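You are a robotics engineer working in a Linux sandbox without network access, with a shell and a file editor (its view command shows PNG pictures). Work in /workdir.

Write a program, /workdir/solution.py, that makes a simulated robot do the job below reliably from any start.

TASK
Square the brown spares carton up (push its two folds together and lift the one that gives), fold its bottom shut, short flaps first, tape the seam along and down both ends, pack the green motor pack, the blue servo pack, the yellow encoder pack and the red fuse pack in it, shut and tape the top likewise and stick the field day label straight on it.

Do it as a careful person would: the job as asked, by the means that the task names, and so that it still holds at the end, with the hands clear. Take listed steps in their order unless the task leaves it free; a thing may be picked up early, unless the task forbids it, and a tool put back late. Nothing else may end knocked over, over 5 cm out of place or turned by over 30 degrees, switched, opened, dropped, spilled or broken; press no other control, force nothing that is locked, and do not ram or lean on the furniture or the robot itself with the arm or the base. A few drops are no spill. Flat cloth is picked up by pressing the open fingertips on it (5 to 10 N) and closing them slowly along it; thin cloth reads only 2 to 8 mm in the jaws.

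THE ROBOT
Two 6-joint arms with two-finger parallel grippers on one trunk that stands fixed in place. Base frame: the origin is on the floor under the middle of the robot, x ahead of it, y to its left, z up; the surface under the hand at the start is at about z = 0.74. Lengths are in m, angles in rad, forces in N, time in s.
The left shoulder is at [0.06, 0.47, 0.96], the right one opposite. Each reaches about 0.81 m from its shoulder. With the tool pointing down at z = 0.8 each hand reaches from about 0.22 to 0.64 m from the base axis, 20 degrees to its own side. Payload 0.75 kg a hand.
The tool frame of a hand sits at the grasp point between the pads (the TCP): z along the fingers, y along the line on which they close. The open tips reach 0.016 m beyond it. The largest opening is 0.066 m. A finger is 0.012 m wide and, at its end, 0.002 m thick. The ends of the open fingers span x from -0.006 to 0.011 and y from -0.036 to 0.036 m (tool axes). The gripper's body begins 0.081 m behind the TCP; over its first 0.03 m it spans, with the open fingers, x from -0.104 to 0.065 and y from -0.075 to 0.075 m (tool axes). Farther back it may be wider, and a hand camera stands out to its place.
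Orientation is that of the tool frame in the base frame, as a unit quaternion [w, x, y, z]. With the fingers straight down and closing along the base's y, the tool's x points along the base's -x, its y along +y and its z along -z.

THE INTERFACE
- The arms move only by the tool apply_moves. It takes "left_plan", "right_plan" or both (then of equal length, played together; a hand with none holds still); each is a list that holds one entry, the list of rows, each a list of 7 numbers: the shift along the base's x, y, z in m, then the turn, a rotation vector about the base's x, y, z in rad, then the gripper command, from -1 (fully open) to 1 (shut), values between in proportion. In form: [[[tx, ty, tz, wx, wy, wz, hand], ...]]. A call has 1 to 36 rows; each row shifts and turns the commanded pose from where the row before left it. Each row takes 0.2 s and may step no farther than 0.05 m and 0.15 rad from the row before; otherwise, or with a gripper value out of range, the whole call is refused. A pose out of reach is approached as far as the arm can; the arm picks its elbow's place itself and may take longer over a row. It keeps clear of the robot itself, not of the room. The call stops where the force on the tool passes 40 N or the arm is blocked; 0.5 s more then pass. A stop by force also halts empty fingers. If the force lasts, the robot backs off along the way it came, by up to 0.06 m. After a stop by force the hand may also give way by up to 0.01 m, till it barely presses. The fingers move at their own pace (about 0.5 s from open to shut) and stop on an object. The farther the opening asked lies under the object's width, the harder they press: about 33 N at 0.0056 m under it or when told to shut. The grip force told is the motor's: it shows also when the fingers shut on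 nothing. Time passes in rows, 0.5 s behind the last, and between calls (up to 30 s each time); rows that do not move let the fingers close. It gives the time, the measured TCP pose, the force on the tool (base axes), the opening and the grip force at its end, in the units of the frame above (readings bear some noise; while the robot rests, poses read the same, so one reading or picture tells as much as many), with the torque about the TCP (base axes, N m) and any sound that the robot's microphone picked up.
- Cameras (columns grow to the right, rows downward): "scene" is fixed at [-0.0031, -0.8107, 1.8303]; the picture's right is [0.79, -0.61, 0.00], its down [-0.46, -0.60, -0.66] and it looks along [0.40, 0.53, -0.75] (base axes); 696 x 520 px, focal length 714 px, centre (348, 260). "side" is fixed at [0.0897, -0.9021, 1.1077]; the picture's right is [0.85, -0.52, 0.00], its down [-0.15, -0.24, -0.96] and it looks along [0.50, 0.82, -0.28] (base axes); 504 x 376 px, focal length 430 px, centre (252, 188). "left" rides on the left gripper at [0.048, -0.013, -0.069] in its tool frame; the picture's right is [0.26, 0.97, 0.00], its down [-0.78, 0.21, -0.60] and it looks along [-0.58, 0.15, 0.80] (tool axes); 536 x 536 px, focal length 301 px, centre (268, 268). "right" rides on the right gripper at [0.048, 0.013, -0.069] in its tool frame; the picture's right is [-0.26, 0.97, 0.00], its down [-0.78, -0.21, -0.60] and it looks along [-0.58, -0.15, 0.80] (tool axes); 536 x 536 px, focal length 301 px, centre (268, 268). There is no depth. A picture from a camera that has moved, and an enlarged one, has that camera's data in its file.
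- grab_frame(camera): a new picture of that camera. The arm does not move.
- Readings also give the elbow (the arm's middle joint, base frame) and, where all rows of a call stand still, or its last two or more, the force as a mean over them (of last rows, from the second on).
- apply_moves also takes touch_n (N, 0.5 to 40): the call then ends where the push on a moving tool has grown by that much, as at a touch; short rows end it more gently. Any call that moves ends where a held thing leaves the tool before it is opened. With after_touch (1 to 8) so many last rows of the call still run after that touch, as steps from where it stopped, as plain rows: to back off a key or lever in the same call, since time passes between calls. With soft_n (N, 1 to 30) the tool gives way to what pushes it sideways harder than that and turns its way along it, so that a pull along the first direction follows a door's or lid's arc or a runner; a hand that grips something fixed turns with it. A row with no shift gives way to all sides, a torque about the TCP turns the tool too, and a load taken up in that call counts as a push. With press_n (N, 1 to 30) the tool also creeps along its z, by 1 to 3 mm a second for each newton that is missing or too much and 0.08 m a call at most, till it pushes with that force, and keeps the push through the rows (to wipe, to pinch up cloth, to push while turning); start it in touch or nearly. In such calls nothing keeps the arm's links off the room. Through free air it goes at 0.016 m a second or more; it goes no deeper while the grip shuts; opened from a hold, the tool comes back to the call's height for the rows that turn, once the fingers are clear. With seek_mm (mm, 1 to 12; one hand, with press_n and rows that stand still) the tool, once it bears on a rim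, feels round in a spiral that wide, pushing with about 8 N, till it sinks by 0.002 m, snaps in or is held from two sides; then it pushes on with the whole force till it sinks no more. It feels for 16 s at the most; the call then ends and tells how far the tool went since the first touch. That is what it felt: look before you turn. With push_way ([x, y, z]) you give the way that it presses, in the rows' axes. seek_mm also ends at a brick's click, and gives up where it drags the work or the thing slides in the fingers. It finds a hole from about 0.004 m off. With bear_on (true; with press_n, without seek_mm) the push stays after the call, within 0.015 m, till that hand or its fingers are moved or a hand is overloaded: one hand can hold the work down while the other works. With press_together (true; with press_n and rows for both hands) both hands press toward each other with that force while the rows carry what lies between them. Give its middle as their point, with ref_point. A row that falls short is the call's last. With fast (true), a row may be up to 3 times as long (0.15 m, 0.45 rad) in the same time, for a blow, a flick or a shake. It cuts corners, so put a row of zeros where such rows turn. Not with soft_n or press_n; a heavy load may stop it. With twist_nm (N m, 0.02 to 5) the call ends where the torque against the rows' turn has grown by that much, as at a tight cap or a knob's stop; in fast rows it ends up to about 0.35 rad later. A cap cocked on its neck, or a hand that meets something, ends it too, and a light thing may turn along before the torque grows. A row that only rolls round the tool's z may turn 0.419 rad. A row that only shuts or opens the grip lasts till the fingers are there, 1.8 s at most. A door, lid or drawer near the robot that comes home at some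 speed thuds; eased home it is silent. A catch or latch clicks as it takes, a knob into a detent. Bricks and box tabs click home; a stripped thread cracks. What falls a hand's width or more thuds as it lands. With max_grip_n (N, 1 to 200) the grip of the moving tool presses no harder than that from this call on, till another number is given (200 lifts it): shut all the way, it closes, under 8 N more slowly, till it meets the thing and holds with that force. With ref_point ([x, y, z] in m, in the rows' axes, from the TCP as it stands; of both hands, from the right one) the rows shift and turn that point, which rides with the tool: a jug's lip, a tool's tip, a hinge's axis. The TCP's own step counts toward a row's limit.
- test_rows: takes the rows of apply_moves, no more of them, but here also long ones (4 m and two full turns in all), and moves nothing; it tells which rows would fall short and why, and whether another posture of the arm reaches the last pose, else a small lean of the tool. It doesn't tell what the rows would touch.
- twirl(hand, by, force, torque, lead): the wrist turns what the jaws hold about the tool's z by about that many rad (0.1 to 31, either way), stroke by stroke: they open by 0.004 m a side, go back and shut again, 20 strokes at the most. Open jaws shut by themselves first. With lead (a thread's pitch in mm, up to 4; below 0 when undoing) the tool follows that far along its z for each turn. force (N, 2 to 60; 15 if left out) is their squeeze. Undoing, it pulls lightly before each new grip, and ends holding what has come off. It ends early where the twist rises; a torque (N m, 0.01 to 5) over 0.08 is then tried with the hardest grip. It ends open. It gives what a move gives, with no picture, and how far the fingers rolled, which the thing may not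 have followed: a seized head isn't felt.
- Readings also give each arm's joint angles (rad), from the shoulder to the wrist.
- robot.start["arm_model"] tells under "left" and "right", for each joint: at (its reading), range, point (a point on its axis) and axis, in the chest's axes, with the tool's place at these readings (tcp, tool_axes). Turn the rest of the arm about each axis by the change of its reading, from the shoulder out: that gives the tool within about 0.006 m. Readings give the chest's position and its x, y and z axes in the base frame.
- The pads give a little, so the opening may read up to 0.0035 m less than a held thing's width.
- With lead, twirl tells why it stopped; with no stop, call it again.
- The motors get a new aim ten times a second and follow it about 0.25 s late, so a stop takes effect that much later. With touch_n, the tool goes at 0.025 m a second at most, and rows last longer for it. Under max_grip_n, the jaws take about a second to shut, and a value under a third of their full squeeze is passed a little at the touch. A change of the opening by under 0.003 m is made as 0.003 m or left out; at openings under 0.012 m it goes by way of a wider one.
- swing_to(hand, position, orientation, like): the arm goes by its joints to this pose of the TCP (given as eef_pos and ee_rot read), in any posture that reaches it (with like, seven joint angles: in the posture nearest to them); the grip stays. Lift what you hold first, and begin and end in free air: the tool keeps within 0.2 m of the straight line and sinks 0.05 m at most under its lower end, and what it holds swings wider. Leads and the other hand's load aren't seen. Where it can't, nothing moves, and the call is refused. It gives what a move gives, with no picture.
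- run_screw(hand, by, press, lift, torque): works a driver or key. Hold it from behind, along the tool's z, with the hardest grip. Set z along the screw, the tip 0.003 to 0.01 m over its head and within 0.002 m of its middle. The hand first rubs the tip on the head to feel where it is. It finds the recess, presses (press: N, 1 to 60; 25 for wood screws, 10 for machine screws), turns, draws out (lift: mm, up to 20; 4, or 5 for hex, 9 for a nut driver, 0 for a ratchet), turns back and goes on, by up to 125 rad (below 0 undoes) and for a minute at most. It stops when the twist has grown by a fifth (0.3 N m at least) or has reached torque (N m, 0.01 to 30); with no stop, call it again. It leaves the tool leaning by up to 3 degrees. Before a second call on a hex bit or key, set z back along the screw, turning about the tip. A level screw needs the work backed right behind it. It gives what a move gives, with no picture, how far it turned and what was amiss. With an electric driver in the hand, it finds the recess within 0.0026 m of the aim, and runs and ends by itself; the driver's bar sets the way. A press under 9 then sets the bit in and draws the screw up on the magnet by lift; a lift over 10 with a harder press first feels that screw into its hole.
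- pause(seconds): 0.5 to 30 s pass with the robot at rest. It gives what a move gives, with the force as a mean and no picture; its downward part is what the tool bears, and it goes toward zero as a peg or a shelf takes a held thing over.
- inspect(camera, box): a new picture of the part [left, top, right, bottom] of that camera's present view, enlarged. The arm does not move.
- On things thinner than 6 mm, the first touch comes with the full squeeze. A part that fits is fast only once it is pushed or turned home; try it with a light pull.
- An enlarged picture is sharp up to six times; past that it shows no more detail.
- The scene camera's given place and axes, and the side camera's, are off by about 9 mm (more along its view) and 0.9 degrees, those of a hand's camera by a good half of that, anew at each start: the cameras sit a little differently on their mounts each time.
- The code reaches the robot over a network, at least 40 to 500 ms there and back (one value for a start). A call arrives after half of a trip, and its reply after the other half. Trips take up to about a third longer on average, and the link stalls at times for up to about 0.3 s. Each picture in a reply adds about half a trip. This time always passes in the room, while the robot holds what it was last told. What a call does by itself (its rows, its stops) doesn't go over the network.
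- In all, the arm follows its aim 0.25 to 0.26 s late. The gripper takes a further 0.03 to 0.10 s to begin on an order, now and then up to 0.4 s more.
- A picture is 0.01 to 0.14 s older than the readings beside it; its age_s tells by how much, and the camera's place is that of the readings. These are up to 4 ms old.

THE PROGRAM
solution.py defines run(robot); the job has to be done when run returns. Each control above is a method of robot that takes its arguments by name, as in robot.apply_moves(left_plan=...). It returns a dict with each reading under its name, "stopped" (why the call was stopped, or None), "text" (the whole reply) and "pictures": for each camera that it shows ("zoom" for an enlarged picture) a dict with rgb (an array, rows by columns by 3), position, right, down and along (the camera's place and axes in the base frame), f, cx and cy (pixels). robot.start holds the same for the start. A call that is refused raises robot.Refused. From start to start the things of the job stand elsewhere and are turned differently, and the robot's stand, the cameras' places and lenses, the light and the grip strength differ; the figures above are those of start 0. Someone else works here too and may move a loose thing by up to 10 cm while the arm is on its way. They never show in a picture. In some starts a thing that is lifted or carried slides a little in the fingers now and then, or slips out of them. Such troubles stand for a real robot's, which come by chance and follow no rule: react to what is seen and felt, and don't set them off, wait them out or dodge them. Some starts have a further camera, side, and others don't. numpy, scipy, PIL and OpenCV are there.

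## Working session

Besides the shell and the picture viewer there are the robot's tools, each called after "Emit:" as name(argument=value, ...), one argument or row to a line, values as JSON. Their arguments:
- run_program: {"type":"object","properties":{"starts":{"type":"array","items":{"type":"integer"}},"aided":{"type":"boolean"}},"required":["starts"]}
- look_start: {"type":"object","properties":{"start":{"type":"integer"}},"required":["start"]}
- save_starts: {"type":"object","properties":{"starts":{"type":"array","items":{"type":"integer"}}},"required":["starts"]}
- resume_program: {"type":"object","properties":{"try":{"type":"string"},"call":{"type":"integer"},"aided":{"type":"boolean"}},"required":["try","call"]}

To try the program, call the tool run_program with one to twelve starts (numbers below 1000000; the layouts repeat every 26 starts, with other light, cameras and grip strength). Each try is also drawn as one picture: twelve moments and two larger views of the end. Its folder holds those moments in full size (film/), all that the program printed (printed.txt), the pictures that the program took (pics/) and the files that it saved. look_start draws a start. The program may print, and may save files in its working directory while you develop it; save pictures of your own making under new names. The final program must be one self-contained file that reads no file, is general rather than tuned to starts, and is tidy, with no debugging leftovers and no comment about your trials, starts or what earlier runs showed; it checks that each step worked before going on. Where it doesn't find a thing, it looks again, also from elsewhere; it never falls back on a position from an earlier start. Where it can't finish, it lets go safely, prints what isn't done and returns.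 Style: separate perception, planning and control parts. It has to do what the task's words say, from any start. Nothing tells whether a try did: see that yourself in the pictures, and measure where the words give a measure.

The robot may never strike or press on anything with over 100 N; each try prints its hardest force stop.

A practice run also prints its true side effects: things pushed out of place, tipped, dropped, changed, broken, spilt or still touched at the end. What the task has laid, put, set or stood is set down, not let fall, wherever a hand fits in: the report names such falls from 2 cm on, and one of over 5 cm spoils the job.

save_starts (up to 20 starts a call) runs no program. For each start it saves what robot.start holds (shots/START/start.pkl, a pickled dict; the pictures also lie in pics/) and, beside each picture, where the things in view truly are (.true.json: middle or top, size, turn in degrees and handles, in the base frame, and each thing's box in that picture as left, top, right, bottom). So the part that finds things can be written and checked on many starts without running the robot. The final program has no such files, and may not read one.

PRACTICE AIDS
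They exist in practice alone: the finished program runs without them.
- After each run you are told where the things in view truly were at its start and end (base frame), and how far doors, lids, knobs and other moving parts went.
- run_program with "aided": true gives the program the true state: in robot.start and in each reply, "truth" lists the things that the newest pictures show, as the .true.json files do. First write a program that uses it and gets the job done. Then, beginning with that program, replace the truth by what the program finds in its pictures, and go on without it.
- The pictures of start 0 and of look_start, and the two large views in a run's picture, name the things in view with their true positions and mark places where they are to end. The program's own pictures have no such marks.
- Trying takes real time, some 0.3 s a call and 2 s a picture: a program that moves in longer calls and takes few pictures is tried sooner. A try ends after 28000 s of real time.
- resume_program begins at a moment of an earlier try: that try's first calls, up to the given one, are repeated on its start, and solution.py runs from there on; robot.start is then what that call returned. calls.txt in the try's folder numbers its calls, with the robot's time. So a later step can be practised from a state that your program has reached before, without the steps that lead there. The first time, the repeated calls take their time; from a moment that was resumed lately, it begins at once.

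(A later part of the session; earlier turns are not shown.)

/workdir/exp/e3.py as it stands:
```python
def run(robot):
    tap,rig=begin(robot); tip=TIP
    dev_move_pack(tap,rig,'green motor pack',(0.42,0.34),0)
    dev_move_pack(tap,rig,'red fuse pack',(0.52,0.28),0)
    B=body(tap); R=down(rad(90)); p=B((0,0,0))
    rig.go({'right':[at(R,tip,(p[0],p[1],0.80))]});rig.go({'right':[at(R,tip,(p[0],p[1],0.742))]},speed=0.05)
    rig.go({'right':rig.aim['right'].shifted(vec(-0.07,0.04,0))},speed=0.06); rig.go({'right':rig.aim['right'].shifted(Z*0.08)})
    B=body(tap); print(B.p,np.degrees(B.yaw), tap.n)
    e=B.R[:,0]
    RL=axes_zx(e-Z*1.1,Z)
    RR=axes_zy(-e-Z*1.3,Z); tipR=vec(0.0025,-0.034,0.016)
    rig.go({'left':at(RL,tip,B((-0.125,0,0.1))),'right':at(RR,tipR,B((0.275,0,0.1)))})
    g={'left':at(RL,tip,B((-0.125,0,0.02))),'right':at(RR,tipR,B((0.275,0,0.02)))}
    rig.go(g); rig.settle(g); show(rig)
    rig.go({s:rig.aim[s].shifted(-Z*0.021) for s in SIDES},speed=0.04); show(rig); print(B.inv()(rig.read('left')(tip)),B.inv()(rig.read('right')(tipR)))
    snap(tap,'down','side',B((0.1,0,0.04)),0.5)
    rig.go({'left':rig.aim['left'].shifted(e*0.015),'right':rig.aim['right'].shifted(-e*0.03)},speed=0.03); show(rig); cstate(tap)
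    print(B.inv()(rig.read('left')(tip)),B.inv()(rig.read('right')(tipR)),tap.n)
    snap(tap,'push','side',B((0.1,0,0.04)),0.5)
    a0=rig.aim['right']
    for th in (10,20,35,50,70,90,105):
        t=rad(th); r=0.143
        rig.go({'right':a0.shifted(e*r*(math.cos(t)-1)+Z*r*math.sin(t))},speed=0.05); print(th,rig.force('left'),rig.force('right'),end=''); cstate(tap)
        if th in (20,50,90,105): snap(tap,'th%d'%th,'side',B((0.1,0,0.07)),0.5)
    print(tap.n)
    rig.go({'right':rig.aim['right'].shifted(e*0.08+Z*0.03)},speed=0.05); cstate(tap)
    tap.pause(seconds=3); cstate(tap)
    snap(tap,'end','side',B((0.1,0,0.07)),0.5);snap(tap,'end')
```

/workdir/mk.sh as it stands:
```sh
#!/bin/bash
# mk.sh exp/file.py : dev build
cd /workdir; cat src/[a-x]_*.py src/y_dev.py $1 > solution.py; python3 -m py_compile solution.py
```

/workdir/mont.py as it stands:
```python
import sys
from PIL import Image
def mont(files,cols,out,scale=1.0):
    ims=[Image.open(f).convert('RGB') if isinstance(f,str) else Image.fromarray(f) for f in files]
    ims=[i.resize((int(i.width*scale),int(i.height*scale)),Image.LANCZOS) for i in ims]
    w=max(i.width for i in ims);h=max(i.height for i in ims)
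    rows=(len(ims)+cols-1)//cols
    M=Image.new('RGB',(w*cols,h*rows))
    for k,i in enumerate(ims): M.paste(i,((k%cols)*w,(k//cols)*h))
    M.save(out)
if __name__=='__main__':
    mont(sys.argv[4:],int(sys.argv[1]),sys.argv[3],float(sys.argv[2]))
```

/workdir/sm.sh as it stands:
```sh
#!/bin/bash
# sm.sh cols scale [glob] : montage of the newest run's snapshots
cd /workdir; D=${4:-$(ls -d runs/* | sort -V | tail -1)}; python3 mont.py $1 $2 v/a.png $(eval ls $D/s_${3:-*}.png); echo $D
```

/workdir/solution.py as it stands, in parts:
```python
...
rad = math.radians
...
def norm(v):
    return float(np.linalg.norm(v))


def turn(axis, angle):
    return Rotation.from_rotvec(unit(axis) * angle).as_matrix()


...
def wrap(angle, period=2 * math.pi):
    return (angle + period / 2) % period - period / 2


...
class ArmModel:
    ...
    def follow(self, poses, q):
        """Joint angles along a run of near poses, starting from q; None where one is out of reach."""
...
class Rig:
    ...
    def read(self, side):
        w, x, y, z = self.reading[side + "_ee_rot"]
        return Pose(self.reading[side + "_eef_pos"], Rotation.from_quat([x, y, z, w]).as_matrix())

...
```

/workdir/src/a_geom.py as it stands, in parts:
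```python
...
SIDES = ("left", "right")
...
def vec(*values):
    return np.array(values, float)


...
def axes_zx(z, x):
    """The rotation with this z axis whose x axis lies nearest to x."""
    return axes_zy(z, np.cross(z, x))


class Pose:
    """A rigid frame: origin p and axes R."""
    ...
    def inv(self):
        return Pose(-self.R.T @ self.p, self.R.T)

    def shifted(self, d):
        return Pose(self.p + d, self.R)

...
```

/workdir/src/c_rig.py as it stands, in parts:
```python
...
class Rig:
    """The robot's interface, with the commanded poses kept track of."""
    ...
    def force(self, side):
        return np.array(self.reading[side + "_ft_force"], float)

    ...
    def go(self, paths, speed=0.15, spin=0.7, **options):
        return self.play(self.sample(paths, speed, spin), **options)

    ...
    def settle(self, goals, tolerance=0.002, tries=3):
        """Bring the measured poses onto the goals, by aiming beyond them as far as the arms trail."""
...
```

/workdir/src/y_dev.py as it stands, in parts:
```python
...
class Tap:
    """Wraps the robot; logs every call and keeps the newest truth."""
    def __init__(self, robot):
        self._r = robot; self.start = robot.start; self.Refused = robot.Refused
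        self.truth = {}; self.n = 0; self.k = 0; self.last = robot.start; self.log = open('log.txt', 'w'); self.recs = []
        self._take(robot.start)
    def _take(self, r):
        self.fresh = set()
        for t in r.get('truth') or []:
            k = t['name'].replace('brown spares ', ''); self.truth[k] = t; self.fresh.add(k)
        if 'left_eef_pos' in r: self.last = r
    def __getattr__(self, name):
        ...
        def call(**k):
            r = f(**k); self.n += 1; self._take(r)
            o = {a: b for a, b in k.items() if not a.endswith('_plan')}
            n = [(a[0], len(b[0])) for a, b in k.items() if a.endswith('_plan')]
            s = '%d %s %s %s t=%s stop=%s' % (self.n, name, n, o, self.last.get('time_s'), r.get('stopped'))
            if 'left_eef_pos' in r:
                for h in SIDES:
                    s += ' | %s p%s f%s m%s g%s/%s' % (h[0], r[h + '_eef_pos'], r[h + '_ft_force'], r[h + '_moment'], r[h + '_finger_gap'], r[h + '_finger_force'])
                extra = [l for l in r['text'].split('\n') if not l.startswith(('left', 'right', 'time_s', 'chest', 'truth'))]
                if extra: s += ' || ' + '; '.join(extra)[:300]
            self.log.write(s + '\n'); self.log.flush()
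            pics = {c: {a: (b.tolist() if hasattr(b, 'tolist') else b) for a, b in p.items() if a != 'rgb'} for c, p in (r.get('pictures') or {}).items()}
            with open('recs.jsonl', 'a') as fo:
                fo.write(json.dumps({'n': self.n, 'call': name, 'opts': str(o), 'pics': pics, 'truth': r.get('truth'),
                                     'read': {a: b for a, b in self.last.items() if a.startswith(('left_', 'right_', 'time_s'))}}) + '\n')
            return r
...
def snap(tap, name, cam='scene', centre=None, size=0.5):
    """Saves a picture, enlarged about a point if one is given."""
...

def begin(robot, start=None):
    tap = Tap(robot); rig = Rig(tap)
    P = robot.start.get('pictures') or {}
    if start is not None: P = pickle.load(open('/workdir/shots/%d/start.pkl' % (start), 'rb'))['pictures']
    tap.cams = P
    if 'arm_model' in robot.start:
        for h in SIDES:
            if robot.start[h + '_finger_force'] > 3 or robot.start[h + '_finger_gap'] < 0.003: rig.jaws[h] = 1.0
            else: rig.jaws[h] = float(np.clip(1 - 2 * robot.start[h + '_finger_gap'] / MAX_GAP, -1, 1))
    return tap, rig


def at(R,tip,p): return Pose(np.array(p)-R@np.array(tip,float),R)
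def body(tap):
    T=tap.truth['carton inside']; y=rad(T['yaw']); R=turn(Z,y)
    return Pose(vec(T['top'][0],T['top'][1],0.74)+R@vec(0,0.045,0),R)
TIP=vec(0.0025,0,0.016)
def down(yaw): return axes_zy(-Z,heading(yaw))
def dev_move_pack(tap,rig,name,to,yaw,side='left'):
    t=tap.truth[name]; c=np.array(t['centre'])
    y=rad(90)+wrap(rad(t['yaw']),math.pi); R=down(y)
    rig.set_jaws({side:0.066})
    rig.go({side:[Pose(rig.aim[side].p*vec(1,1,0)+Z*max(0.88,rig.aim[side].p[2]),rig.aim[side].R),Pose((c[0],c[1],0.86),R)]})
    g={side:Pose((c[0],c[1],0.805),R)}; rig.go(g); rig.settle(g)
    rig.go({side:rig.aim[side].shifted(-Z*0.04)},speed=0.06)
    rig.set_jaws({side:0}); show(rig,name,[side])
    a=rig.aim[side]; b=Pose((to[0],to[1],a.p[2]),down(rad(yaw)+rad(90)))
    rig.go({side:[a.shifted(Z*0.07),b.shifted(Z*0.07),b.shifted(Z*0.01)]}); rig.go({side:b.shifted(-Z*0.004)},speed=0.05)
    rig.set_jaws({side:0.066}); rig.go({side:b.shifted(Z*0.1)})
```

View /workdir/v/a.png

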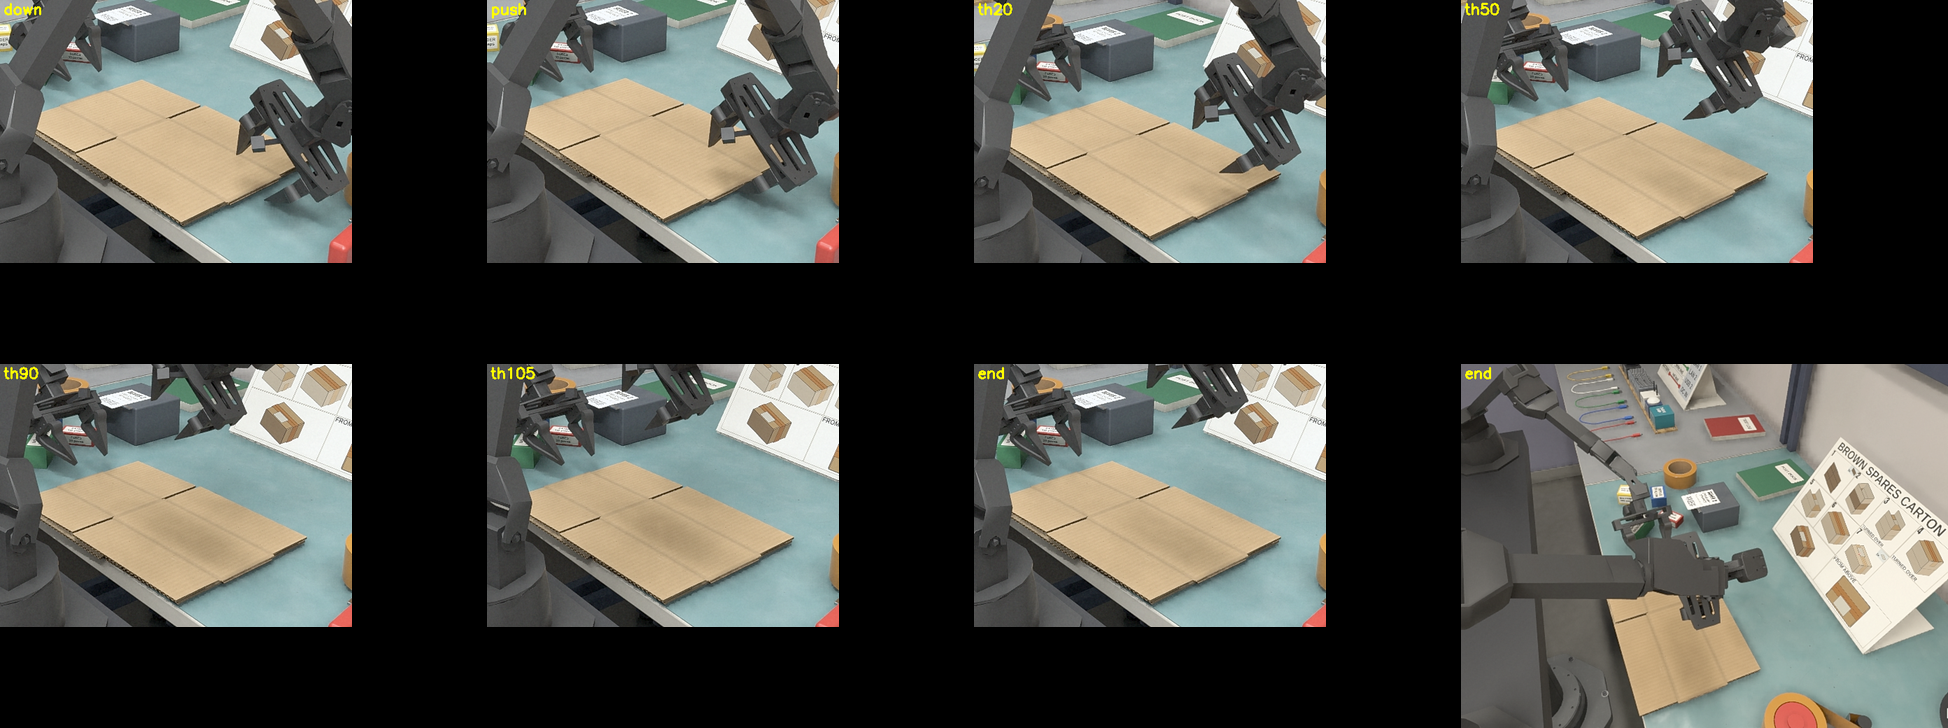

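```bash
cd /workdir; cat > dry.py <<'E'
"""dry.py START|RUNDIR:CALL : runs solution.py against a kinematics-only stand-in."""
import sys,os,pickle,json,glob,runpy,io,contextlib,traceback
import numpy as np
from scipy.spatial.transform import Rotation
G=runpy.run_path('/workdir/solution.py')
class Fake:
    class Refused(Exception): pass
    def __init__(s,arg):
        if ':' in arg:
            d,n=arg.split(':'); d=glob.glob('/workdir/runs/%s*'%d)[0]; st=int(d.split('start')[1].split('_')[0])%26
            s.start=pickle.load(open('/workdir/shots/%d/start.pkl'%st,'rb')); T={}
            for l in open(d+'/recs.jsonl'):
                r=json.loads(l)
                if r['n']>int(n): break
                s.start.update(r['read'])
                for t in r['truth'] or []: T[t['name']]=t
        else:
            st=int(arg); s.start=pickle.load(open('/workdir/shots/%d/start.pkl'%st,'rb')); T={}
            for f in glob.glob('/workdir/shots/%d/pics/*.true.json'%st):
                for t in json.load(open(f))['things']: T[t['name']]=t
        s.start['truth']=list(T.values()); s.r=dict(s.start)
        s.m={h:G['ArmModel'](s.start['arm_model'][h],np.array(s.start['chest position'])) for h in ('left','right')}
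    def _set(s,h,P,q):
        x,y,z,w=Rotation.from_matrix(P.R).as_quat(); s.r[h+'_eef_pos']=list(P.p); s.r[h+'_ee_rot']=[w,x,y,z]
        s.r[h+'_joint angles']=list(np.insert(q,2,0))
    def apply_moves(s,**k):
        s.r=dict(s.r)
        for h in s.m:
            if h+'_plan' not in k: continue
            w,x,y,z=s.r[h+'_ee_rot']; P=G['Pose'](s.r[h+'_eef_pos'],Rotation.from_quat([x,y,z,w]).as_matrix())
            q=np.delete(s.r[h+'_joint angles'],2)
            for row in k[h+'_plan'][0]:
                assert np.linalg.norm(row[:3])<=0.05 and np.linalg.norm(row[3:6])<=0.15,row
                P=G['Pose'](P.p+row[:3],G['from_rotvec'](row[3:6])@P.R); q2=s.m[h].follow([P],q)[0]
                if np.abs(q2-q).max()>0.5: print('!! jump',h,q.round(2),q2.round(2),file=sys.stderr)
                q=q2; s.r[h+'_finger_gap']=(1-row[6])*0.033
            s._set(h,P,q)
        s.r['time_s']+=0.5+0.2*len(next(v for a,v in k.items() if a.endswith('_plan'))[0])
        return s.r
    def swing_to(s,hand,position,orientation,like=None):
        s.r=dict(s.r); w,x,y,z=orientation; s._set(hand,G['Pose'](position,Rotation.from_quat([x,y,z,w]).as_matrix()),np.delete(like,2)); return s.r
    def pause(s,**k): return s.r
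    def grab_frame(s,camera): return {'pictures':{camera:s.start['pictures'][camera]},'stopped':None}
    def inspect(s,camera,box): return {'pictures':{'zoom':s.start['pictures'][camera]},'stopped':None}
os.makedirs('/tmp/dry',exist_ok=True); os.chdir('/tmp/dry')
f=Fake(sys.argv[1]); buf=io.StringIO()
try:
    with contextlib.redirect_stdout(buf if len(sys.argv)<3 else sys.stdout): G['run'](f)
    print('dry ok, t=%.0f'%f.r['time_s'])
except Exception:
    print(buf.getvalue()[-400:]); print(''.join(l for l in traceback.format_exc().splitlines(True) if not l.strip().startswith(('~','^')))[-1200:])
E
python3 - <<'E'
s=open('/workdir/src/y_dev.py').read()
s=s.replace("y=rad(90)+wrap(rad(t['yaw']),math.pi); R=down(y)\n","""y=rad(90)+wrap(rad(t['yaw']),math.pi); R=down(y)
    d=c-rig.model[side].shoulder; d[2]=0; lean=np.eye(3)
    if norm(d)>0.57: lean=turn(np.cross(d,Z),math.asin((norm(d)-0.56)/0.2)); R=lean@R
""").replace("down(rad(yaw)+rad(90)))","turn(Z,rad(yaw)+rad(90)-y)@R)")
open('/workdir/src/y_dev.py','w').write(s)
E
./mk.sh exp/e3.py; python3 dry.py 25
```

```text
green motor pack |l p[0.439 0.077 0.765] e[0. 0. 0.] r[0. 0. 0.] f[-1.  0.  1.] g0.0
red fuse pack |l p[0.541 0.092 0.765] e[0. 0. 0.] r[-0.  0.  0.] f[-1.  0.  1.] g0.0
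[ 0.52  -0.175  0.74 ] -89.99999999999999 22

Traceback (most recent call last):
  File "/workdir/dry.py", line 48, in <module>
    with contextlib.redirect_stdout(buf if len(sys.argv)<3 else sys.stdout): G['run'](f)
  File "/workdir/solution.py", line 387, in run
    rig.go(g); rig.settle(g); show(rig)
  File "/workdir/solution.py", line 250, in go
    return self.play(self.sample(paths, speed, spin), **options)
  File "/workdir/solution.py", line 217, in play
    raise Trouble("a move of the %s arm is out of reach" % side)
<run_path>.Trouble: a move of the left arm is out of reach
```

```bash
cd /workdir; sed -i "s/s.start\['truth'\]=list(T.values()); s.r/s.start['truth']=list(T.values()); s.start['dry']=True; s.r/" dry.py
sed -i "s/    B=body(tap); print(B.p,np.degrees(B.yaw), tap.n)/    B=B.shifted(vec(-0.07,0.04,0)) if robot.start.get('dry') else body(tap); print(B.p,np.degrees(B.yaw), tap.n)/" exp/e3.py; ./mk.sh exp/e3.py; python3 dry.py 25
```

```text
dry ok, t=53
```

Emit:
run_program(
  starts=[25],
  aided=true,
)

```text
start 25: the program ran to its end; ended at 67 s after 50 calls; force stops 0; side effects: sp carton left is still touched; sp carton right is still touched; picture: runs/009_start25/film.png
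truly, at the start (base frame, m): green motor pack middle [0.439, 0.077, 0.76], turned -136.0 degrees; brown spares carton inside top [0.475, -0.175, 0.818], turned -90.0 degrees; blue servo pack middle [0.533, 0.196, 0.757], turned -100.0 degrees; yellow encoder pack middle [0.448, 0.231, 0.759], turned -25.0 degrees; red fuse pack middle [0.541, 0.092, 0.752], turned -51.0 degrees; field day label middle [0.625, 0.07, 0.815], turned -90.0 degrees; brown spares carton left bottom flap middle [0.435, -0.14, 0.748], turned to 0.0 degrees (shut 90.0, open 0.0); brown spares carton front bottom flap middle [0.431, -0.175, 0.742], turned to 0.0 degrees (shut 90.0, open 0.0); brown spares carton left wall middle [0.52, -0.14, 0.748], turned to 2.0 degrees (shut 90.0, open 0.0); brown spares carton back bottom flap middle [0.431, -0.325, 0.751], turned to 0.0 degrees (shut 90.0, open 0.0); brown spares carton right bottom flap middle [0.435, -0.36, 0.744], turned to -0.0 degrees (shut 90.0, open 0.0); brown spares carton back wall middle [0.52, -0.325, 0.751], turned to 178.0 degrees (shut 90.0, open 0.0); brown spares carton left top flap middle [0.605, -0.14, 0.748], turned to 0.0 degrees (shut 90.0, open 0.0); brown spares carton front top flap middle [0.609, -0.175, 0.742], turned to 0.0 degrees (shut 90.0, open 0.0); brown spares carton right wall middle [0.52, -0.36, 0.744], turned to 2.0 degrees (shut 90.0, open 0.0)
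truly, at the end (base frame, m): brown spares carton middle [0.459, -0.115, 0.802], turned -87.0 degrees; green motor pack middle [0.42, 0.341, 0.76], turned -177.0 degrees; brown spares carton inside top [0.412, -0.075, 0.866], turned -87.0 degrees; blue servo pack middle [0.533, 0.196, 0.757], turned -100.0 degrees; yellow encoder pack middle [0.448, 0.231, 0.759], turned -25.0 degrees; red fuse pack middle [0.516, 0.284, 0.752], turned 6.0 degrees; field day label middle [0.625, 0.07, 0.815], turned -90.0 degrees; brown spares carton right wall middle [0.467, -0.267, 0.908], turned to 2.0 degrees (shut 90.0, open 0.0); brown spares carton back wall middle [0.465, -0.234, 0.893], turned to 178.0 degrees (shut 90.0, open 0.0); brown spares carton left wall middle [0.457, -0.082, 0.788], turned to 2.0 degrees (shut 90.0, open 0.0); brown spares carton right top flap middle [0.552, -0.262, 0.908], turned to -0.0 degrees (shut 90.0, open 0.0); brown spares carton right bottom flap middle [0.383, -0.272, 0.908], turned to 0.0 degrees (shut 90.0, open 0.0); brown spares carton back top flap middle [0.554, -0.229, 0.893], turned to 0.0 degrees (shut 90.0, open 0.0); brown spares carton left top flap middle [0.542, -0.077, 0.788], turned to 0.3 degrees (shut 90.0, open 0.0); brown spares carton back bottom flap middle [0.377, -0.239, 0.893], turned to -0.0 degrees (shut 90.0, open 0.0); brown spares carton left bottom flap middle [0.372, -0.087, 0.788], turned to -0.0 degrees (shut 90.0, open 0.0)
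truly, parts that move: brown spares carton left bottom flap turns from 90 (shut) to 0 (open) degrees: 0 at the start, 0 to 0 on the way, -0 at the end; brown spares carton front bottom flap turns from 90 (shut) to 0 (open) degrees: 0 at the start, 0 to 0.1 on the way, 0.1 at the end; brown spares carton left wall turns from 90 (shut) to 0 (open) degrees: 2 at the start, 2 to 2 on the way, 2 at the end; brown spares carton back bottom flap turns from 90 (shut) to 0 (open) degrees: 0 at the start, 0 to 0 on the way, -0 at the end; brown spares carton right bottom flap turns from 90 (shut) to 0 (open) degrees: -0 at the start, -0 to -0 on the way, 0 at the end; brown spares carton back wall turns from 90 (shut) to 0 (open) degrees: 178 at the start, 178 to 178 on the way, 178 at the end; brown spares carton left top flap turns from 90 (shut) to 0 (open) degrees: 0 at the start, 0 to 0.3 on the way, 0.3 at the end; brown spares carton front top flap turns from 90 (shut) to 0 (open) degrees: 0 at the start, 0 to 0.1 on the way, 0.1 at the end
green motor pack |l p[0.44  0.078 0.764] e[-1.  2.  4.] r[ 2.  0. -0.] f[-0.  0.  5.] g42.6
red fuse pack |l p[0.543 0.089 0.772] e[-0.  3.  1.] r[ 0. -1.  0.] f[ 2. -2.  8.] g37.2
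[ 0.455  -0.1402  0.74  ] -89.00000000000001 26
 |l p[ 0.452 -0.001  0.768] e[-0.  6. -0.] r[ 2.  1. -0.] f[-1.  1.  1.] g65.9 |r p[ 0.462 -0.397  0.792] e[-6. -0.  1.] r[ 1.  0. -1.] f[-2. -0.  0.] g65.9
 |l p[ 0.451 -0.001  0.75 ] e[-2.  6.  3.] r[ 2.  1. -1.] f[-6.  9. 10.] g65.5 |r p[ 0.463 -0.398  0.774] e[-6. -1.  3.] r[ 1.  0. -0.] f[-3.  1.  1.] g65.9
[-0.1271 -0.0021  0.    ] [0.2751 0.0009 0.0003]
 |l p[ 0.461 -0.01   0.75 ] e[ 8. 12.  3.] r[2. 1. 1.] f[-4.  8.  6.] g65.9 |r p[ 0.467 -0.372  0.773] e[-1. -5.  2.] r[ 1. -0. -1.] f[ 0. -2.  2.] g65.9
 in [0.409, -0.138, 0.818] y-89.0 bb=0 bt=0 bw=178 ft=0 lb=0 lt=0 lw=2 rb=0 rt=0 rw=2
[-0.118   0.0085 -0.0007] [ 0.2496  0.0055 -0.0005] 34
10 [-4.7  6.6  7. ] [ 3.6 -2.  -3. ] in [0.409, -0.13, 0.823] y-89.0 bb=0 bt=0 bw=178 ft=0 lb=0 lt=0 lw=2 rb=0 rt=0 rw=2
20 [-4.8  6.9  5.7] [ 4.5 -2.1 -2.7] in [0.409, -0.124, 0.83] y-89.0 bb=0 bt=0 bw=178 ft=0 lb=0 lt=0 lw=2 rb=0 rt=0 rw=2
35 [-3.6  6.7  6.2] [ 0.6 -2.6 -2.1] in [0.409, -0.114, 0.841] y-89.0 bb=0 bt=0 bw=178 ft=0 lb=0 lt=0 lw=2 rb=0 rt=0 rw=2
50 [-2.9  6.4  5.6] [ 0.6 -1.8 -3.5] in [0.409, -0.102, 0.852] y-89.0 bb=0 bt=0 bw=178 ft=0 lb=0 lt=0 lw=2 rb=0 rt=0 rw=2
70 [-3.3  6.8  6.2] [-0.4 -3.4 -1.8] in [0.409, -0.087, 0.861] y-88.0 bb=0 bt=0 bw=178 ft=0 lb=0 lt=0 lw=2 rb=0 rt=0 rw=2
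90 [-3.3  7.2  8. ] [ -4.4 -11.5   5.6] in [0.412, -0.075, 0.866] y-86.0 bb=0 bt=0 bw=178 ft=0 lb=0 lt=0 lw=2 rb=0 rt=0 rw=2
105 [-5.2 13.1 10.9] [ -4.3 -21.5  12.3] body [0.47, -0.105, 0.803] y-85.0 t34 in [0.422, -0.067, 0.867] y-85.0 bb=0 bt=0 bw=178 lb=0 lt=0 lw=2 rb=0 rt=0 rw=2
46
 body [0.459, -0.115, 0.802] y-87.0 t34 in [0.412, -0.075, 0.866] y-87.0 bb=0 bt=0 bw=178 lb=0 lt=0 lw=2 rb=0 rt=0 rw=2
 body [0.459, -0.115, 0.802] y-87.0 t34 in [0.412, -0.075, 0.866] y-87.0 bb=0 bt=0 bw=178 lb=0 lt=0 lw=2 rb=0 rt=0 rw=2
```

```bash
cd /workdir; ./sm.sh 4 0.7
```

```text
runs/009_start25
```

View /workdir/v/a.png

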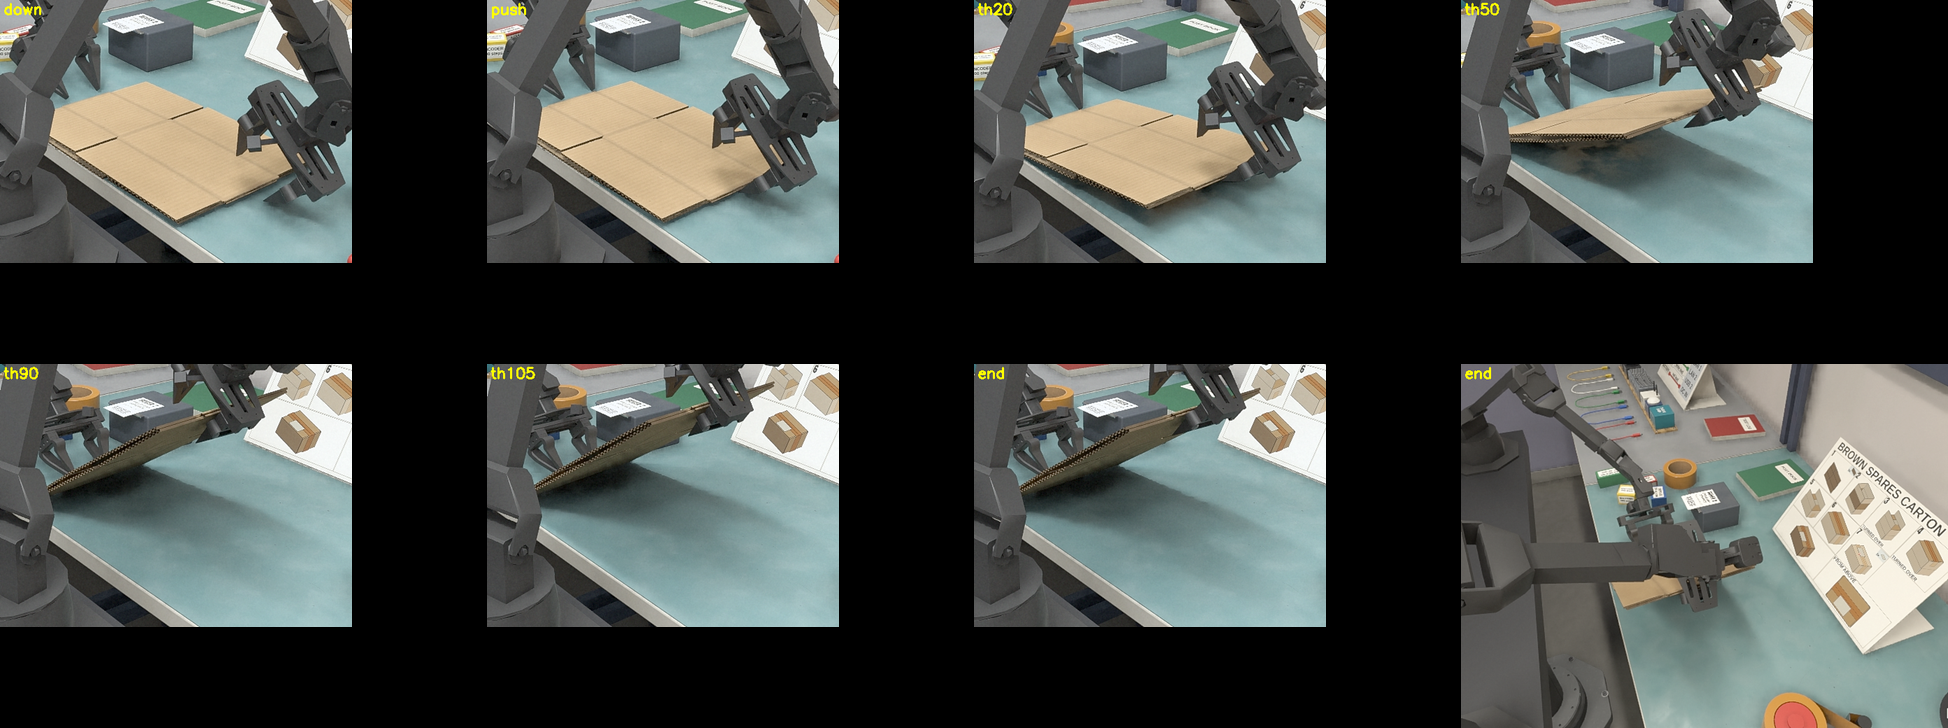

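```bash
cd /workdir; python3 - <<'E'
s=open('/workdir/src/y_dev.py').read()
s=s.replace("""'truth': r.get('truth'),""","""'truth': r.get('truth'), 'stop': r.get('stopped'),
                                     'aim': {h: [self.rig.aim[h].p.tolist(), self.rig.aim[h].R.tolist(), self.rig.jaws[h]] for h in SIDES} if self.rig else None,""")
s=s.replace("self.n = 0; self.k = 0;","self.n = 0; self.k = 0; self.rig = None;")
i=s.index('def begin('); j=s.index('def at(')
s=s[:i]+'''def begin(robot, frm=None):
    """frm = 'RUN:CALL' when resuming."""
    import glob
    recs = []
    if frm:
        d, n = frm.split(':'); d = glob.glob('/workdir/runs/%s*' % d)[0]; n = int(n)
        first = pickle.load(open(d + '/first.pkl', 'rb')) if glob.glob(d + '/first.pkl') else pickle.load(open('/workdir/shots/%d/start.pkl' % int(d.split('start')[1]), 'rb'))
        recs = [r for r in map(json.loads, open(d + '/recs.jsonl')) if r['n'] <= n]
        for k, v in list(recs[-1]['read'].items()) + list(first.items()): robot.start.setdefault(k, v)
    else:
        first = robot.start
    pickle.dump(first, open('first.pkl', 'wb'))
    with open('recs.jsonl', 'w') as fo:
        for r in recs: fo.write(json.dumps(r) + '\\n')
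    tap = Tap(robot); rig = tap.rig = Rig(tap); tap.cams = first['pictures']; tap.first = first
    if frm:
        tap.n = n; now = tap.truth; tap.truth = {}; tap._take({'truth': first.get('truth')})
        for r in recs: tap._take(r)
        tap.truth.update(now)
        r = [r for r in recs if r['call'] in ('apply_moves', 'swing_to')][-1]
        if r.get('aim'):
            for h in SIDES:
                if not r['stop'] and r['call'] == 'apply_moves': rig.aim[h] = Pose(*r['aim'][h][:2])
                rig.jaws[h] = r['aim'][h][2]
    return tap, rig


'''+s[j:]
open('/workdir/src/y_dev.py','w').write(s)
E
cat > exp/e4.py <<'E'
def run(robot):
    tap,rig=begin(robot,'009:34'); tip=TIP; tipR=vec(0.0025,-0.034,0.016)
    B=body(tap); e=B.R[:,0]
    def st(tag):
        print(tag,B.inv()(rig.read('left')(tip)),B.inv()(rig.read('right')(tipR)),rig.force('left'),rig.force('right'),tap.truth['carton left wall']['now'],tap.truth['carton inside']['top'],tap.n)
    for i in range(7):
        if rig.go({'left':rig.aim['left'].shifted(e*0.004),'right':rig.aim['right'].shifted(-e*0.005)},speed=0.03): print('stop')
        st(i)
    snap(tap,'push','side',B((0.1,0,0.04)),0.5)
    a0=rig.aim['right']
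    for th in (4,8,12,20,35,50,70,90):
        t=rad(th); r=0.143
        if rig.go({'right':a0.shifted(e*r*(math.cos(t)-1)+Z*r*math.sin(t))},speed=0.05): print('stop'); break
        st(th)
        if th in (20,50,90): snap(tap,'th%d'%th,'side',B((0.1,0,0.07)),0.5)
E
./mk.sh exp/e4.py; python3 dry.py 009:34
```

```text
dry ok, t=65
```

Emit:
resume_program(
  try="009_start25",
  call=34,
  aided=true,
)

```text
start 25: the program ran to its end; ended at 66 s after 18 calls; force stops 0; side effects: sp carton left top is still touched; sp carton right is still touched; picture: runs/010_start25/film.png
truly, at the start (base frame, m): green motor pack middle [0.439, 0.077, 0.76], turned -136.0 degrees; brown spares carton inside top [0.475, -0.175, 0.818], turned -90.0 degrees; blue servo pack middle [0.533, 0.196, 0.757], turned -100.0 degrees; yellow encoder pack middle [0.448, 0.231, 0.759], turned -25.0 degrees; red fuse pack middle [0.541, 0.092, 0.752], turned -51.0 degrees; field day label middle [0.625, 0.07, 0.815], turned -90.0 degrees; brown spares carton left bottom flap middle [0.435, -0.14, 0.748], turned to 0.0 degrees (shut 90.0, open 0.0); brown spares carton front bottom flap middle [0.431, -0.175, 0.742], turned to 0.0 degrees (shut 90.0, open 0.0); brown spares carton left wall middle [0.52, -0.14, 0.748], turned to 2.0 degrees (shut 90.0, open 0.0); brown spares carton back bottom flap middle [0.431, -0.325, 0.751], turned to 0.0 degrees (shut 90.0, open 0.0); brown spares carton right bottom flap middle [0.435, -0.36, 0.744], turned to -0.0 degrees (shut 90.0, open 0.0); brown spares carton back wall middle [0.52, -0.325, 0.751], turned to 178.0 degrees (shut 90.0, open 0.0); brown spares carton left top flap middle [0.605, -0.14, 0.748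], turned to 0.0 degrees (shut 90.0, open 0.0); brown spares carton front top flap middle [0.609, -0.175, 0.742], turned to 0.0 degrees (shut 90.0, open 0.0); brown spares carton right wall middle [0.52, -0.36, 0.744], turned to 2.0 degrees (shut 90.0, open 0.0)
truly, at the end (base frame, m): green motor pack middle [0.42, 0.341, 0.76], turned -177.0 degrees; brown spares carton inside top [0.425, -0.093, 0.867], turned -84.0 degrees; blue servo pack middle [0.533, 0.196, 0.757], turned -100.0 degrees; yellow encoder pack middle [0.448, 0.231, 0.759], turned -25.0 degrees; red fuse pack middle [0.516, 0.284, 0.752], turned 6.0 degrees; field day label middle [0.625, 0.07, 0.815], turned -90.0 degrees; brown spares carton right wall middle [0.489, -0.283, 0.91], turned to 2.0 degrees (shut 90.0, open 0.0); brown spares carton back wall middle [0.486, -0.25, 0.895], turned to 178.0 degrees (shut 90.0, open 0.0); brown spares carton right top flap middle [0.574, -0.274, 0.909], turned to -0.0 degrees (shut 90.0, open 0.0); brown spares carton left wall middle [0.47, -0.099, 0.789], turned to 2.0 degrees (shut 90.0, open 0.0); brown spares carton back top flap middle [0.574, -0.241, 0.894], turned to 0.0 degrees (shut 90.0, open 0.0); brown spares carton right bottom flap middle [0.405, -0.291, 0.91], turned to -0.0 degrees (shut 90.0, open 0.0); brown spares carton left top flap middle [0.554, -0.091, 0.788], turned to 0.8 degrees (shut 90.0, open 0.0); brown spares carton back bottom flap middle [0.397, -0.259, 0.896], turned to 0.0 degrees (shut 90.0, open 0.0); brown spares carton left bottom flap middle [0.385, -0.108, 0.79], turned to 0.0 degrees (shut 90.0, open 0.0); brown spares carton front bottom flap middle [0.385, -0.141, 0.804], turned to 0.1 degrees (shut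 90.0, open 0.0)
truly, parts that move: brown spares carton left bottom flap turns from 90 (shut) to 0 (open) degrees: 0 at the start, 0 to 0 on the way, 0 at the end; brown spares carton front bottom flap turns from 90 (shut) to 0 (open) degrees: 0 at the start, 0 to 0.1 on the way, 0.1 at the end; brown spares carton left wall turns from 90 (shut) to 0 (open) degrees: 2 at the start, 2 to 2.1 on the way, 2 at the end; brown spares carton back bottom flap turns from 90 (shut) to 0 (open) degrees: 0 at the start, 0 to 0 on the way, 0 at the end; brown spares carton right bottom flap turns from 90 (shut) to 0 (open) degrees: -0 at the start, -0 to -0 on the way, -0 at the end; brown spares carton back wall turns from 90 (shut) to 0 (open) degrees: 178 at the start, 178 to 178 on the way, 178 at the end; brown spares carton left top flap turns from 90 (shut) to 0 (open) degrees: 0 at the start, 0 to 0.8 on the way, 0.8 at the end; brown spares carton front top flap turns from 90 (shut) to 0 (open) degrees: 0 at the start, -0.5 to 0.1 on the way, -0.5 at the end
0 [-0.1121  0.0106 -0.0006] [ 0.2511  0.0075 -0.0006] [-3.4  4.4  3.5] [ 0.6 -4.3  5.8] 2.0 [0.409, -0.136, 0.818] 35
1 [-0.1101  0.0121 -0.0007] [ 0.2511  0.0078 -0.0006] [-7.  11.3  8.1] [ 0.3 -6.3  5.7] 2.0 [0.41, -0.137, 0.819] 36
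2 [-0.1079  0.014  -0.0007] [ 0.2488  0.0089 -0.0005] [-3.9  9.6  6.5] [ 2.5 -5.2  1.4] 2.0 [0.413, -0.139, 0.82] 37
3 [-0.1047  0.0159 -0.0008] [ 0.2477  0.0099 -0.0008] [-6.1 11.6  9.1] [-0.7 -9.4  8.4] 2.0 [0.414, -0.14, 0.821] 38
4 [-0.1019  0.0166 -0.0008] [ 0.2434  0.0108 -0.0007] [-3.7 10.   7. ] [ 3.5 -6.8 -1.1] 2.0 [0.415, -0.142, 0.824] 39
5 [-0.0972  0.0173 -0.001 ] [ 0.2319  0.0098 -0.0005] [-3.6  8.8  7.6] [ 1.1 -5.2  0.5] 2.0 [0.416, -0.144, 0.828] 40
6 [-0.0952  0.0179 -0.0009] [ 0.2262  0.0093 -0.0005] [-6.1 14.5 10.3] [-0.4 -6.6  4.3] 2.0 [0.417, -0.144, 0.83] 41
4 [-0.0949  0.0181 -0.0008] [0.2268 0.0073 0.0005] [-4.4 11.2 10.7] [ 3.7 -4.6 -2.9] 2.0 [0.417, -0.144, 0.83] 43
8 [-0.0942  0.0179 -0.0007] [0.222  0.0071 0.0108] [-3.9  9.4  7.1] [ 3.4 -3.6 -3.5] 2.0 [0.417, -0.141, 0.834] 44
12 [-0.0939  0.0178 -0.0006] [0.2191 0.0066 0.0207] [-3.5  8.9  8.2] [ 3.8 -2.1 -2.6] 2.0 [0.417, -0.139, 0.837] 45
20 [-0.0938  0.0178 -0.0007] [0.2154 0.0066 0.0399] [-3.  10.3  7.6] [ 1.8 -3.4 -2.3] 2.0 [0.417, -0.134, 0.842] 46
35 [-0.0938  0.0179 -0.0008] [0.2076 0.0075 0.0703] [-4.5 10.8  7.9] [ 0.  -6.6 -0.5] 2.0 [0.416, -0.125, 0.85] 48
50 [-0.0942  0.0183 -0.001 ] [0.1962 0.0149 0.1003] [-4.7 12.5  7.8] [ -0.4 -12.8   3.5] 2.0 [0.418, -0.115, 0.856] 49
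70 [-0.0961  0.0202 -0.0011] [0.1595 0.023  0.1302] [-4.5 13.1  9.5] [ -1.1 -14.4   6.5] 2.1 [0.421, -0.098, 0.864] 51
stop
```

```bash
cd /workdir; ./sm.sh 4 0.7
```

```text
runs/010_start25
```

View /workdir/v/a.png

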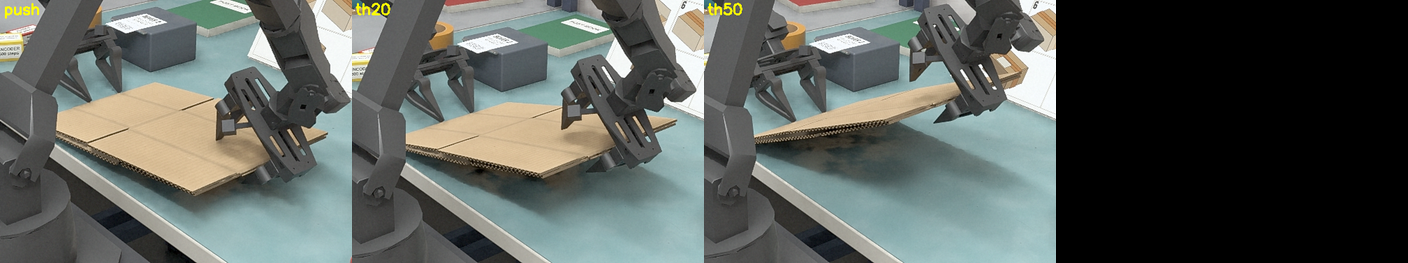

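```bash
cd /workdir; cat > exp/e5.py <<'E'
def run(robot):
    tap,rig=begin(robot,'009:34'); tip=TIP
    B=body(tap); e=B.R[:,0]
    def st(tag):
        print(tag,(B.inv()(rig.read('left')(tip))*1000).round(),(B.inv()(rig.read('right')(tip))*1000).round(),rig.force('left').round(),rig.force('right').round(),tap.truth['carton left wall']['now'],tap.truth['carton inside']['top'],tap.n)
    rig.go({'right':rig.aim['right'].shifted(e*0.04+Z*0.03),'left':rig.aim['left'].shifted(-e*0.02+Z*0.02)})
    p=tap.inspect(camera='left',box=[150,60,400,310]); p=tap.inspect(camera='right',box=[150,130,350,330]); snap(tap,'z','side',B((0.26,-0.05,0.01)),0.12)
    for tl,tr in ((42,15),(42,5)):
        B=B if robot.start.get('dry') else body(tap); e=B.R[:,0]
        RL=axes_zx(e*math.tan(rad(tl))-Z,e); RR=axes_zx(-e*math.tan(rad(tr))-Z,-e)
        g={'left':at(RL,tip,B((-0.13,0,0.025))),'right':at(RR,tip,B((0.285,0,0.025)))}
        rig.go(g); rig.settle(g)
        rig.go({s:rig.aim[s].shifted(-Z*0.021) for s in SIDES},speed=0.04)
        rig.go({'left':rig.aim['left'].shifted(e*0.02),'right':rig.aim['right'].shifted(-e*0.02)},speed=0.03); st('in')
        for i in range(9):
            if rig.go({'left':rig.aim['left'].shifted(e*0.004),'right':rig.aim['right'].shifted(-e*0.005)},speed=0.03): print('stop'); break
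            st(i)
            if abs(rig.force('right')[1])>31 or tap.truth['carton left wall']['now']>5: break
        snap(tap,'push','side',B((0.2,0,0.04)),0.3)
        if tap.truth['carton left wall']['now']>5: break
        a0=rig.aim['right']
        for dz in (0.005,0.01,0.02,0.03):
            if rig.go({'right':a0.shifted(Z*dz)},speed=0.05): print('stop'); break
            st(dz)
        snap(tap,'lift','side',B((0.2,0,0.04)),0.3)
        if tap.truth['carton left wall']['now']>5: break
        rig.go({'right':[a0,a0.shifted(e*0.07),a0.shifted(e*0.07+Z*0.03)],'left':[rig.aim['left'],rig.aim['left'].shifted(-e*0.06),rig.aim['left'].shifted(-e*0.06+Z*0.03)]},speed=0.06)
E
./mk.sh exp/e5.py; python3 dry.py 009:34
```

```text
dry ok, t=85
```

Emit:
resume_program(
  try="009_start25",
  call=34,
  aided=true,
)

```text
start 25: the program ran to its end; ended at 92 s after 47 calls; force stops 0; side effects: none; picture: runs/011_start25/film.png
truly, at the start (base frame, m): green motor pack middle [0.439, 0.077, 0.76], turned -136.0 degrees; brown spares carton inside top [0.475, -0.175, 0.818], turned -90.0 degrees; blue servo pack middle [0.533, 0.196, 0.757], turned -100.0 degrees; yellow encoder pack middle [0.448, 0.231, 0.759], turned -25.0 degrees; red fuse pack middle [0.541, 0.092, 0.752], turned -51.0 degrees; field day label middle [0.625, 0.07, 0.815], turned -90.0 degrees; brown spares carton left bottom flap middle [0.435, -0.14, 0.748], turned to 0.0 degrees (shut 90.0, open 0.0); brown spares carton front bottom flap middle [0.431, -0.175, 0.742], turned to 0.0 degrees (shut 90.0, open 0.0); brown spares carton left wall middle [0.52, -0.14, 0.748], turned to 2.0 degrees (shut 90.0, open 0.0); brown spares carton back bottom flap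 middle [0.431, -0.325, 0.751], turned to 0.0 degrees (shut 90.0, open 0.0); brown spares carton right bottom flap middle [0.435, -0.36, 0.744], turned to -0.0 degrees (shut 90.0, open 0.0); brown spares carton back wall middle [0.52, -0.325, 0.751], turned to 178.0 degrees (shut 90.0, open 0.0); brown spares carton left top flap middle [0.605, -0.14, 0.748], turned to 0.0 degrees (shut 90.0, open 0.0); brown spares carton front top flap middle [0.609, -0.175, 0.742], turned to 0.0 degrees (shut 90.0, open 0.0); brown spares carton right wall middle [0.52, -0.36, 0.744], turned to 2.0 degrees (shut 90.0, open 0.0)
truly, at the end (base frame, m): brown spares carton middle [0.457, -0.009, 0.742], turned -96.0 degrees; green motor pack middle [0.42, 0.341, 0.76], turned -177.0 degrees; brown spares carton inside top [0.412, -0.005, 0.818], turned -96.0 degrees; blue servo pack middle [0.533, 0.196, 0.757], turned -100.0 degrees; yellow encoder pack middle [0.45, 0.291, 0.764], turned 6.0 degrees; red fuse pack middle [0.526, 0.287, 0.752], turned 3.0 degrees; field day label middle [0.625, 0.07, 0.815], turned -90.0 degrees; brown spares carton left wall middle [0.46, 0.026, 0.748], turned to 2.0 degrees (shut 90.0, open 0.0); brown spares carton left bottom flap middle [0.376, 0.034, 0.748], turned to 0.0 degrees (shut 90.0, open 0.0); brown spares carton left top flap middle [0.545, 0.018, 0.748], turned to 0.0 degrees (shut 90.0, open 0.0); brown spares carton front bottom flap middle [0.368, 0.0, 0.742], turned to 0.1 degrees (shut 90.0, open 0.0); brown spares carton front top flap middle [0.545, -0.018, 0.742], turned to 0.1 degrees (shut 90.0, open 0.0); brown spares carton right wall middle [0.439, -0.193, 0.744], turned to 2.0 degrees (shut 90.0, open 0.0); brown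 spares carton right top flap middle [0.523, -0.201, 0.744], turned to 0.0 degrees (shut 90.0, open 0.0); brown spares carton back wall middle [0.442, -0.158, 0.751], turned to 178.0 degrees (shut 90.0, open 0.0); brown spares carton right bottom flap middle [0.354, -0.185, 0.744], turned to -0.0 degrees (shut 90.0, open 0.0)
truly, parts that move: brown spares carton left bottom flap turns from 90 (shut) to 0 (open) degrees: 0 at the start, 0 to 0 on the way, 0 at the end; brown spares carton front bottom flap turns from 90 (shut) to 0 (open) degrees: 0 at the start, 0 to 0.1 on the way, 0.1 at the end; brown spares carton left wall turns from 90 (shut) to 0 (open) degrees: 2 at the start, 2 to 2 on the way, 2 at the end; brown spares carton back bottom flap turns from 90 (shut) to 0 (open) degrees: 0 at the start, 0 to 0 on the way, 0 at the end; brown spares carton right bottom flap turns from 90 (shut) to 0 (open) degrees: -0 at the start, -0 to -0 on the way, -0 at the end; brown spares carton back wall turns from 90 (shut) to 0 (open) degrees: 178 at the start, 178 to 178 on the way, 178 at the end; brown spares carton left top flap turns from 90 (shut) to 0 (open) degrees: 0 at the start, 0 to 0 on the way, 0 at the end; brown spares carton front top flap turns from 90 (shut) to 0 (open) degrees: 0 at the start, 0 to 0.1 on the way, 0.1 at the end
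4.  2.] [-0.  0.  1.] 2.0 [0.412, -0.129, 0.818] 45
2 [-100.    4.   18.] [252.   2.   5.] [-5.  4.  2.] [-1.  0.  0.] 2.0 [0.413, -0.124, 0.818] 46
3 [-97.   4.  18.] [247.   1.   5.] [-4.  4.  2.] [-1. -1.  0.] 2.0 [0.413, -0.118, 0.818] 47
4 [-93.   4.  17.] [242.   1.   5.] [-4.  4.  2.] [ 0. -0.  1.] 2.0 [0.414, -0.113, 0.818] 48
5 [-88.   5.  18.] [237.   1.   5.] [-4.  3.  2.] [-1. -1.  2.] 2.0 [0.414, -0.108, 0.818] 49
6 [-84.   6.  17.] [232.  -0.   5.] [-5.  5.  2.] [-2. -0.  2.] 2.0 [0.414, -0.104, 0.818] 50
7 [-80.   5.  18.] [227.  -1.   5.] [-5.  4.  1.] [-2. -0.  2.] 2.0 [0.414, -0.098, 0.818] 51
8 [-77.   5.  17.] [223.  -1.   4.] [-5.  4.  2.] [-2.  0.  2.] 2.0 [0.414, -0.094, 0.818] 52
0.005 [-76.   5.  17.] [223.  -2.   4.] [-5.  4.  2.] [-1.  0. -1.] 2.0 [0.415, -0.094, 0.819] 54
0.01 [-76.   5.  17.] [223.  -4.   5.] [-4.  4.  2.] [ 0. -0. -3.] 2.0 [0.415, -0.093, 0.819] 55
0.02 [-76.   5.  17.] [223.  -5.  14.] [-4.  4.  2.] [-0.  1. -3.] 2.0 [0.415, -0.093, 0.818] 56
0.03 [-76.   5.  17.] [222.  -5.  24.] [-4.  3.  1.] [-0.  0. -3.] 2.0 [0.415, -0.093, 0.818] 57
in [-107.    3.   23.] [267.  -2.   4.] [-3. -1. 18.] [-2. -2.  1.] 2.0 [0.416, -0.045, 0.818] 65
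0 [-112.    2.    6.] [262.  -2.   4.] [-2.  2.  2.] [-4. -1.  1.] 2.0 [0.418, -0.04, 0.818] 66
1 [-112.    1.    4.] [258.  -2.   4.] [-4.  2.  2.] [-4. -1.  1.] 2.0 [0.42, -0.035, 0.818] 67
2 [-109.    3.    5.] [256.  -2.   5.] [-3.  3.  2.] [-2. -3.  2.] 2.0 [0.421, -0.033, 0.818] 68
3 [-108.    6.    5.] [256.  -1.   4.] [-4.  4.  3.] [-4. -4.  2.] 2.0 [0.422, -0.032, 0.818] 69
4 [-108.    9.    5.] [256.   1.   4.] [-5.  7.  6.] [-5. -7.  3.] 2.0 [0.424, -0.031, 0.818] 70
5 [-108.   12.    5.] [255.   3.   4.] [-4.  7.  4.] [-6. -8.  3.] 2.0 [0.427, -0.03, 0.819] 71
6 [-108.   16.    5.] [254.   5.   4.] [-6. 10.  6.] [ -7. -10.   4.] 2.0 [0.43, -0.029, 0.819] 72
7 [-108.   17.    5.] [254.   6.   4.] [-13.  17.  12.] [ -8. -13.   6.] 2.0 [0.43, -0.03, 0.818] 73
8 [-108.   18.    5.] [255.   7.   4.] [-17.  22.  15.] [ -9. -16.   7.] 2.0 [0.431, -0.03, 0.818] 74
0.005 [-108.   18.    5.] [255.   7.   4.] [-18.  23.  16.] [ -3. -13.   2.] 2.0 [0.431, -0.03, 0.818] 76
0.01 [-108.   18.    5.] [255.   5.   4.] [-18.  23.  16.] [ -0. -13.  -2.] 2.0 [0.43, -0.03, 0.819] 77
0.02 [-107.   18.    5.] [255.   2.   8.] [-17.  24.  15.] [  0. -12.  -3.] 2.0 [0.43, -0.029, 0.82] 78
0.03 [-107.   18.    5.] [255.   2.  19.] [-16.  22.  15.] [  0. -10.  -3.] 2.0 [0.43, -0.026, 0.823] 79
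```

```bash
cd /workdir; D=$(ls -d runs/* | sort -V | tail -1); python3 mont.py 4 0.8 v/a.png $(ls $D/pics/*zoom.png | head -2) $D/s_*.png
```

```text
(no output)
```

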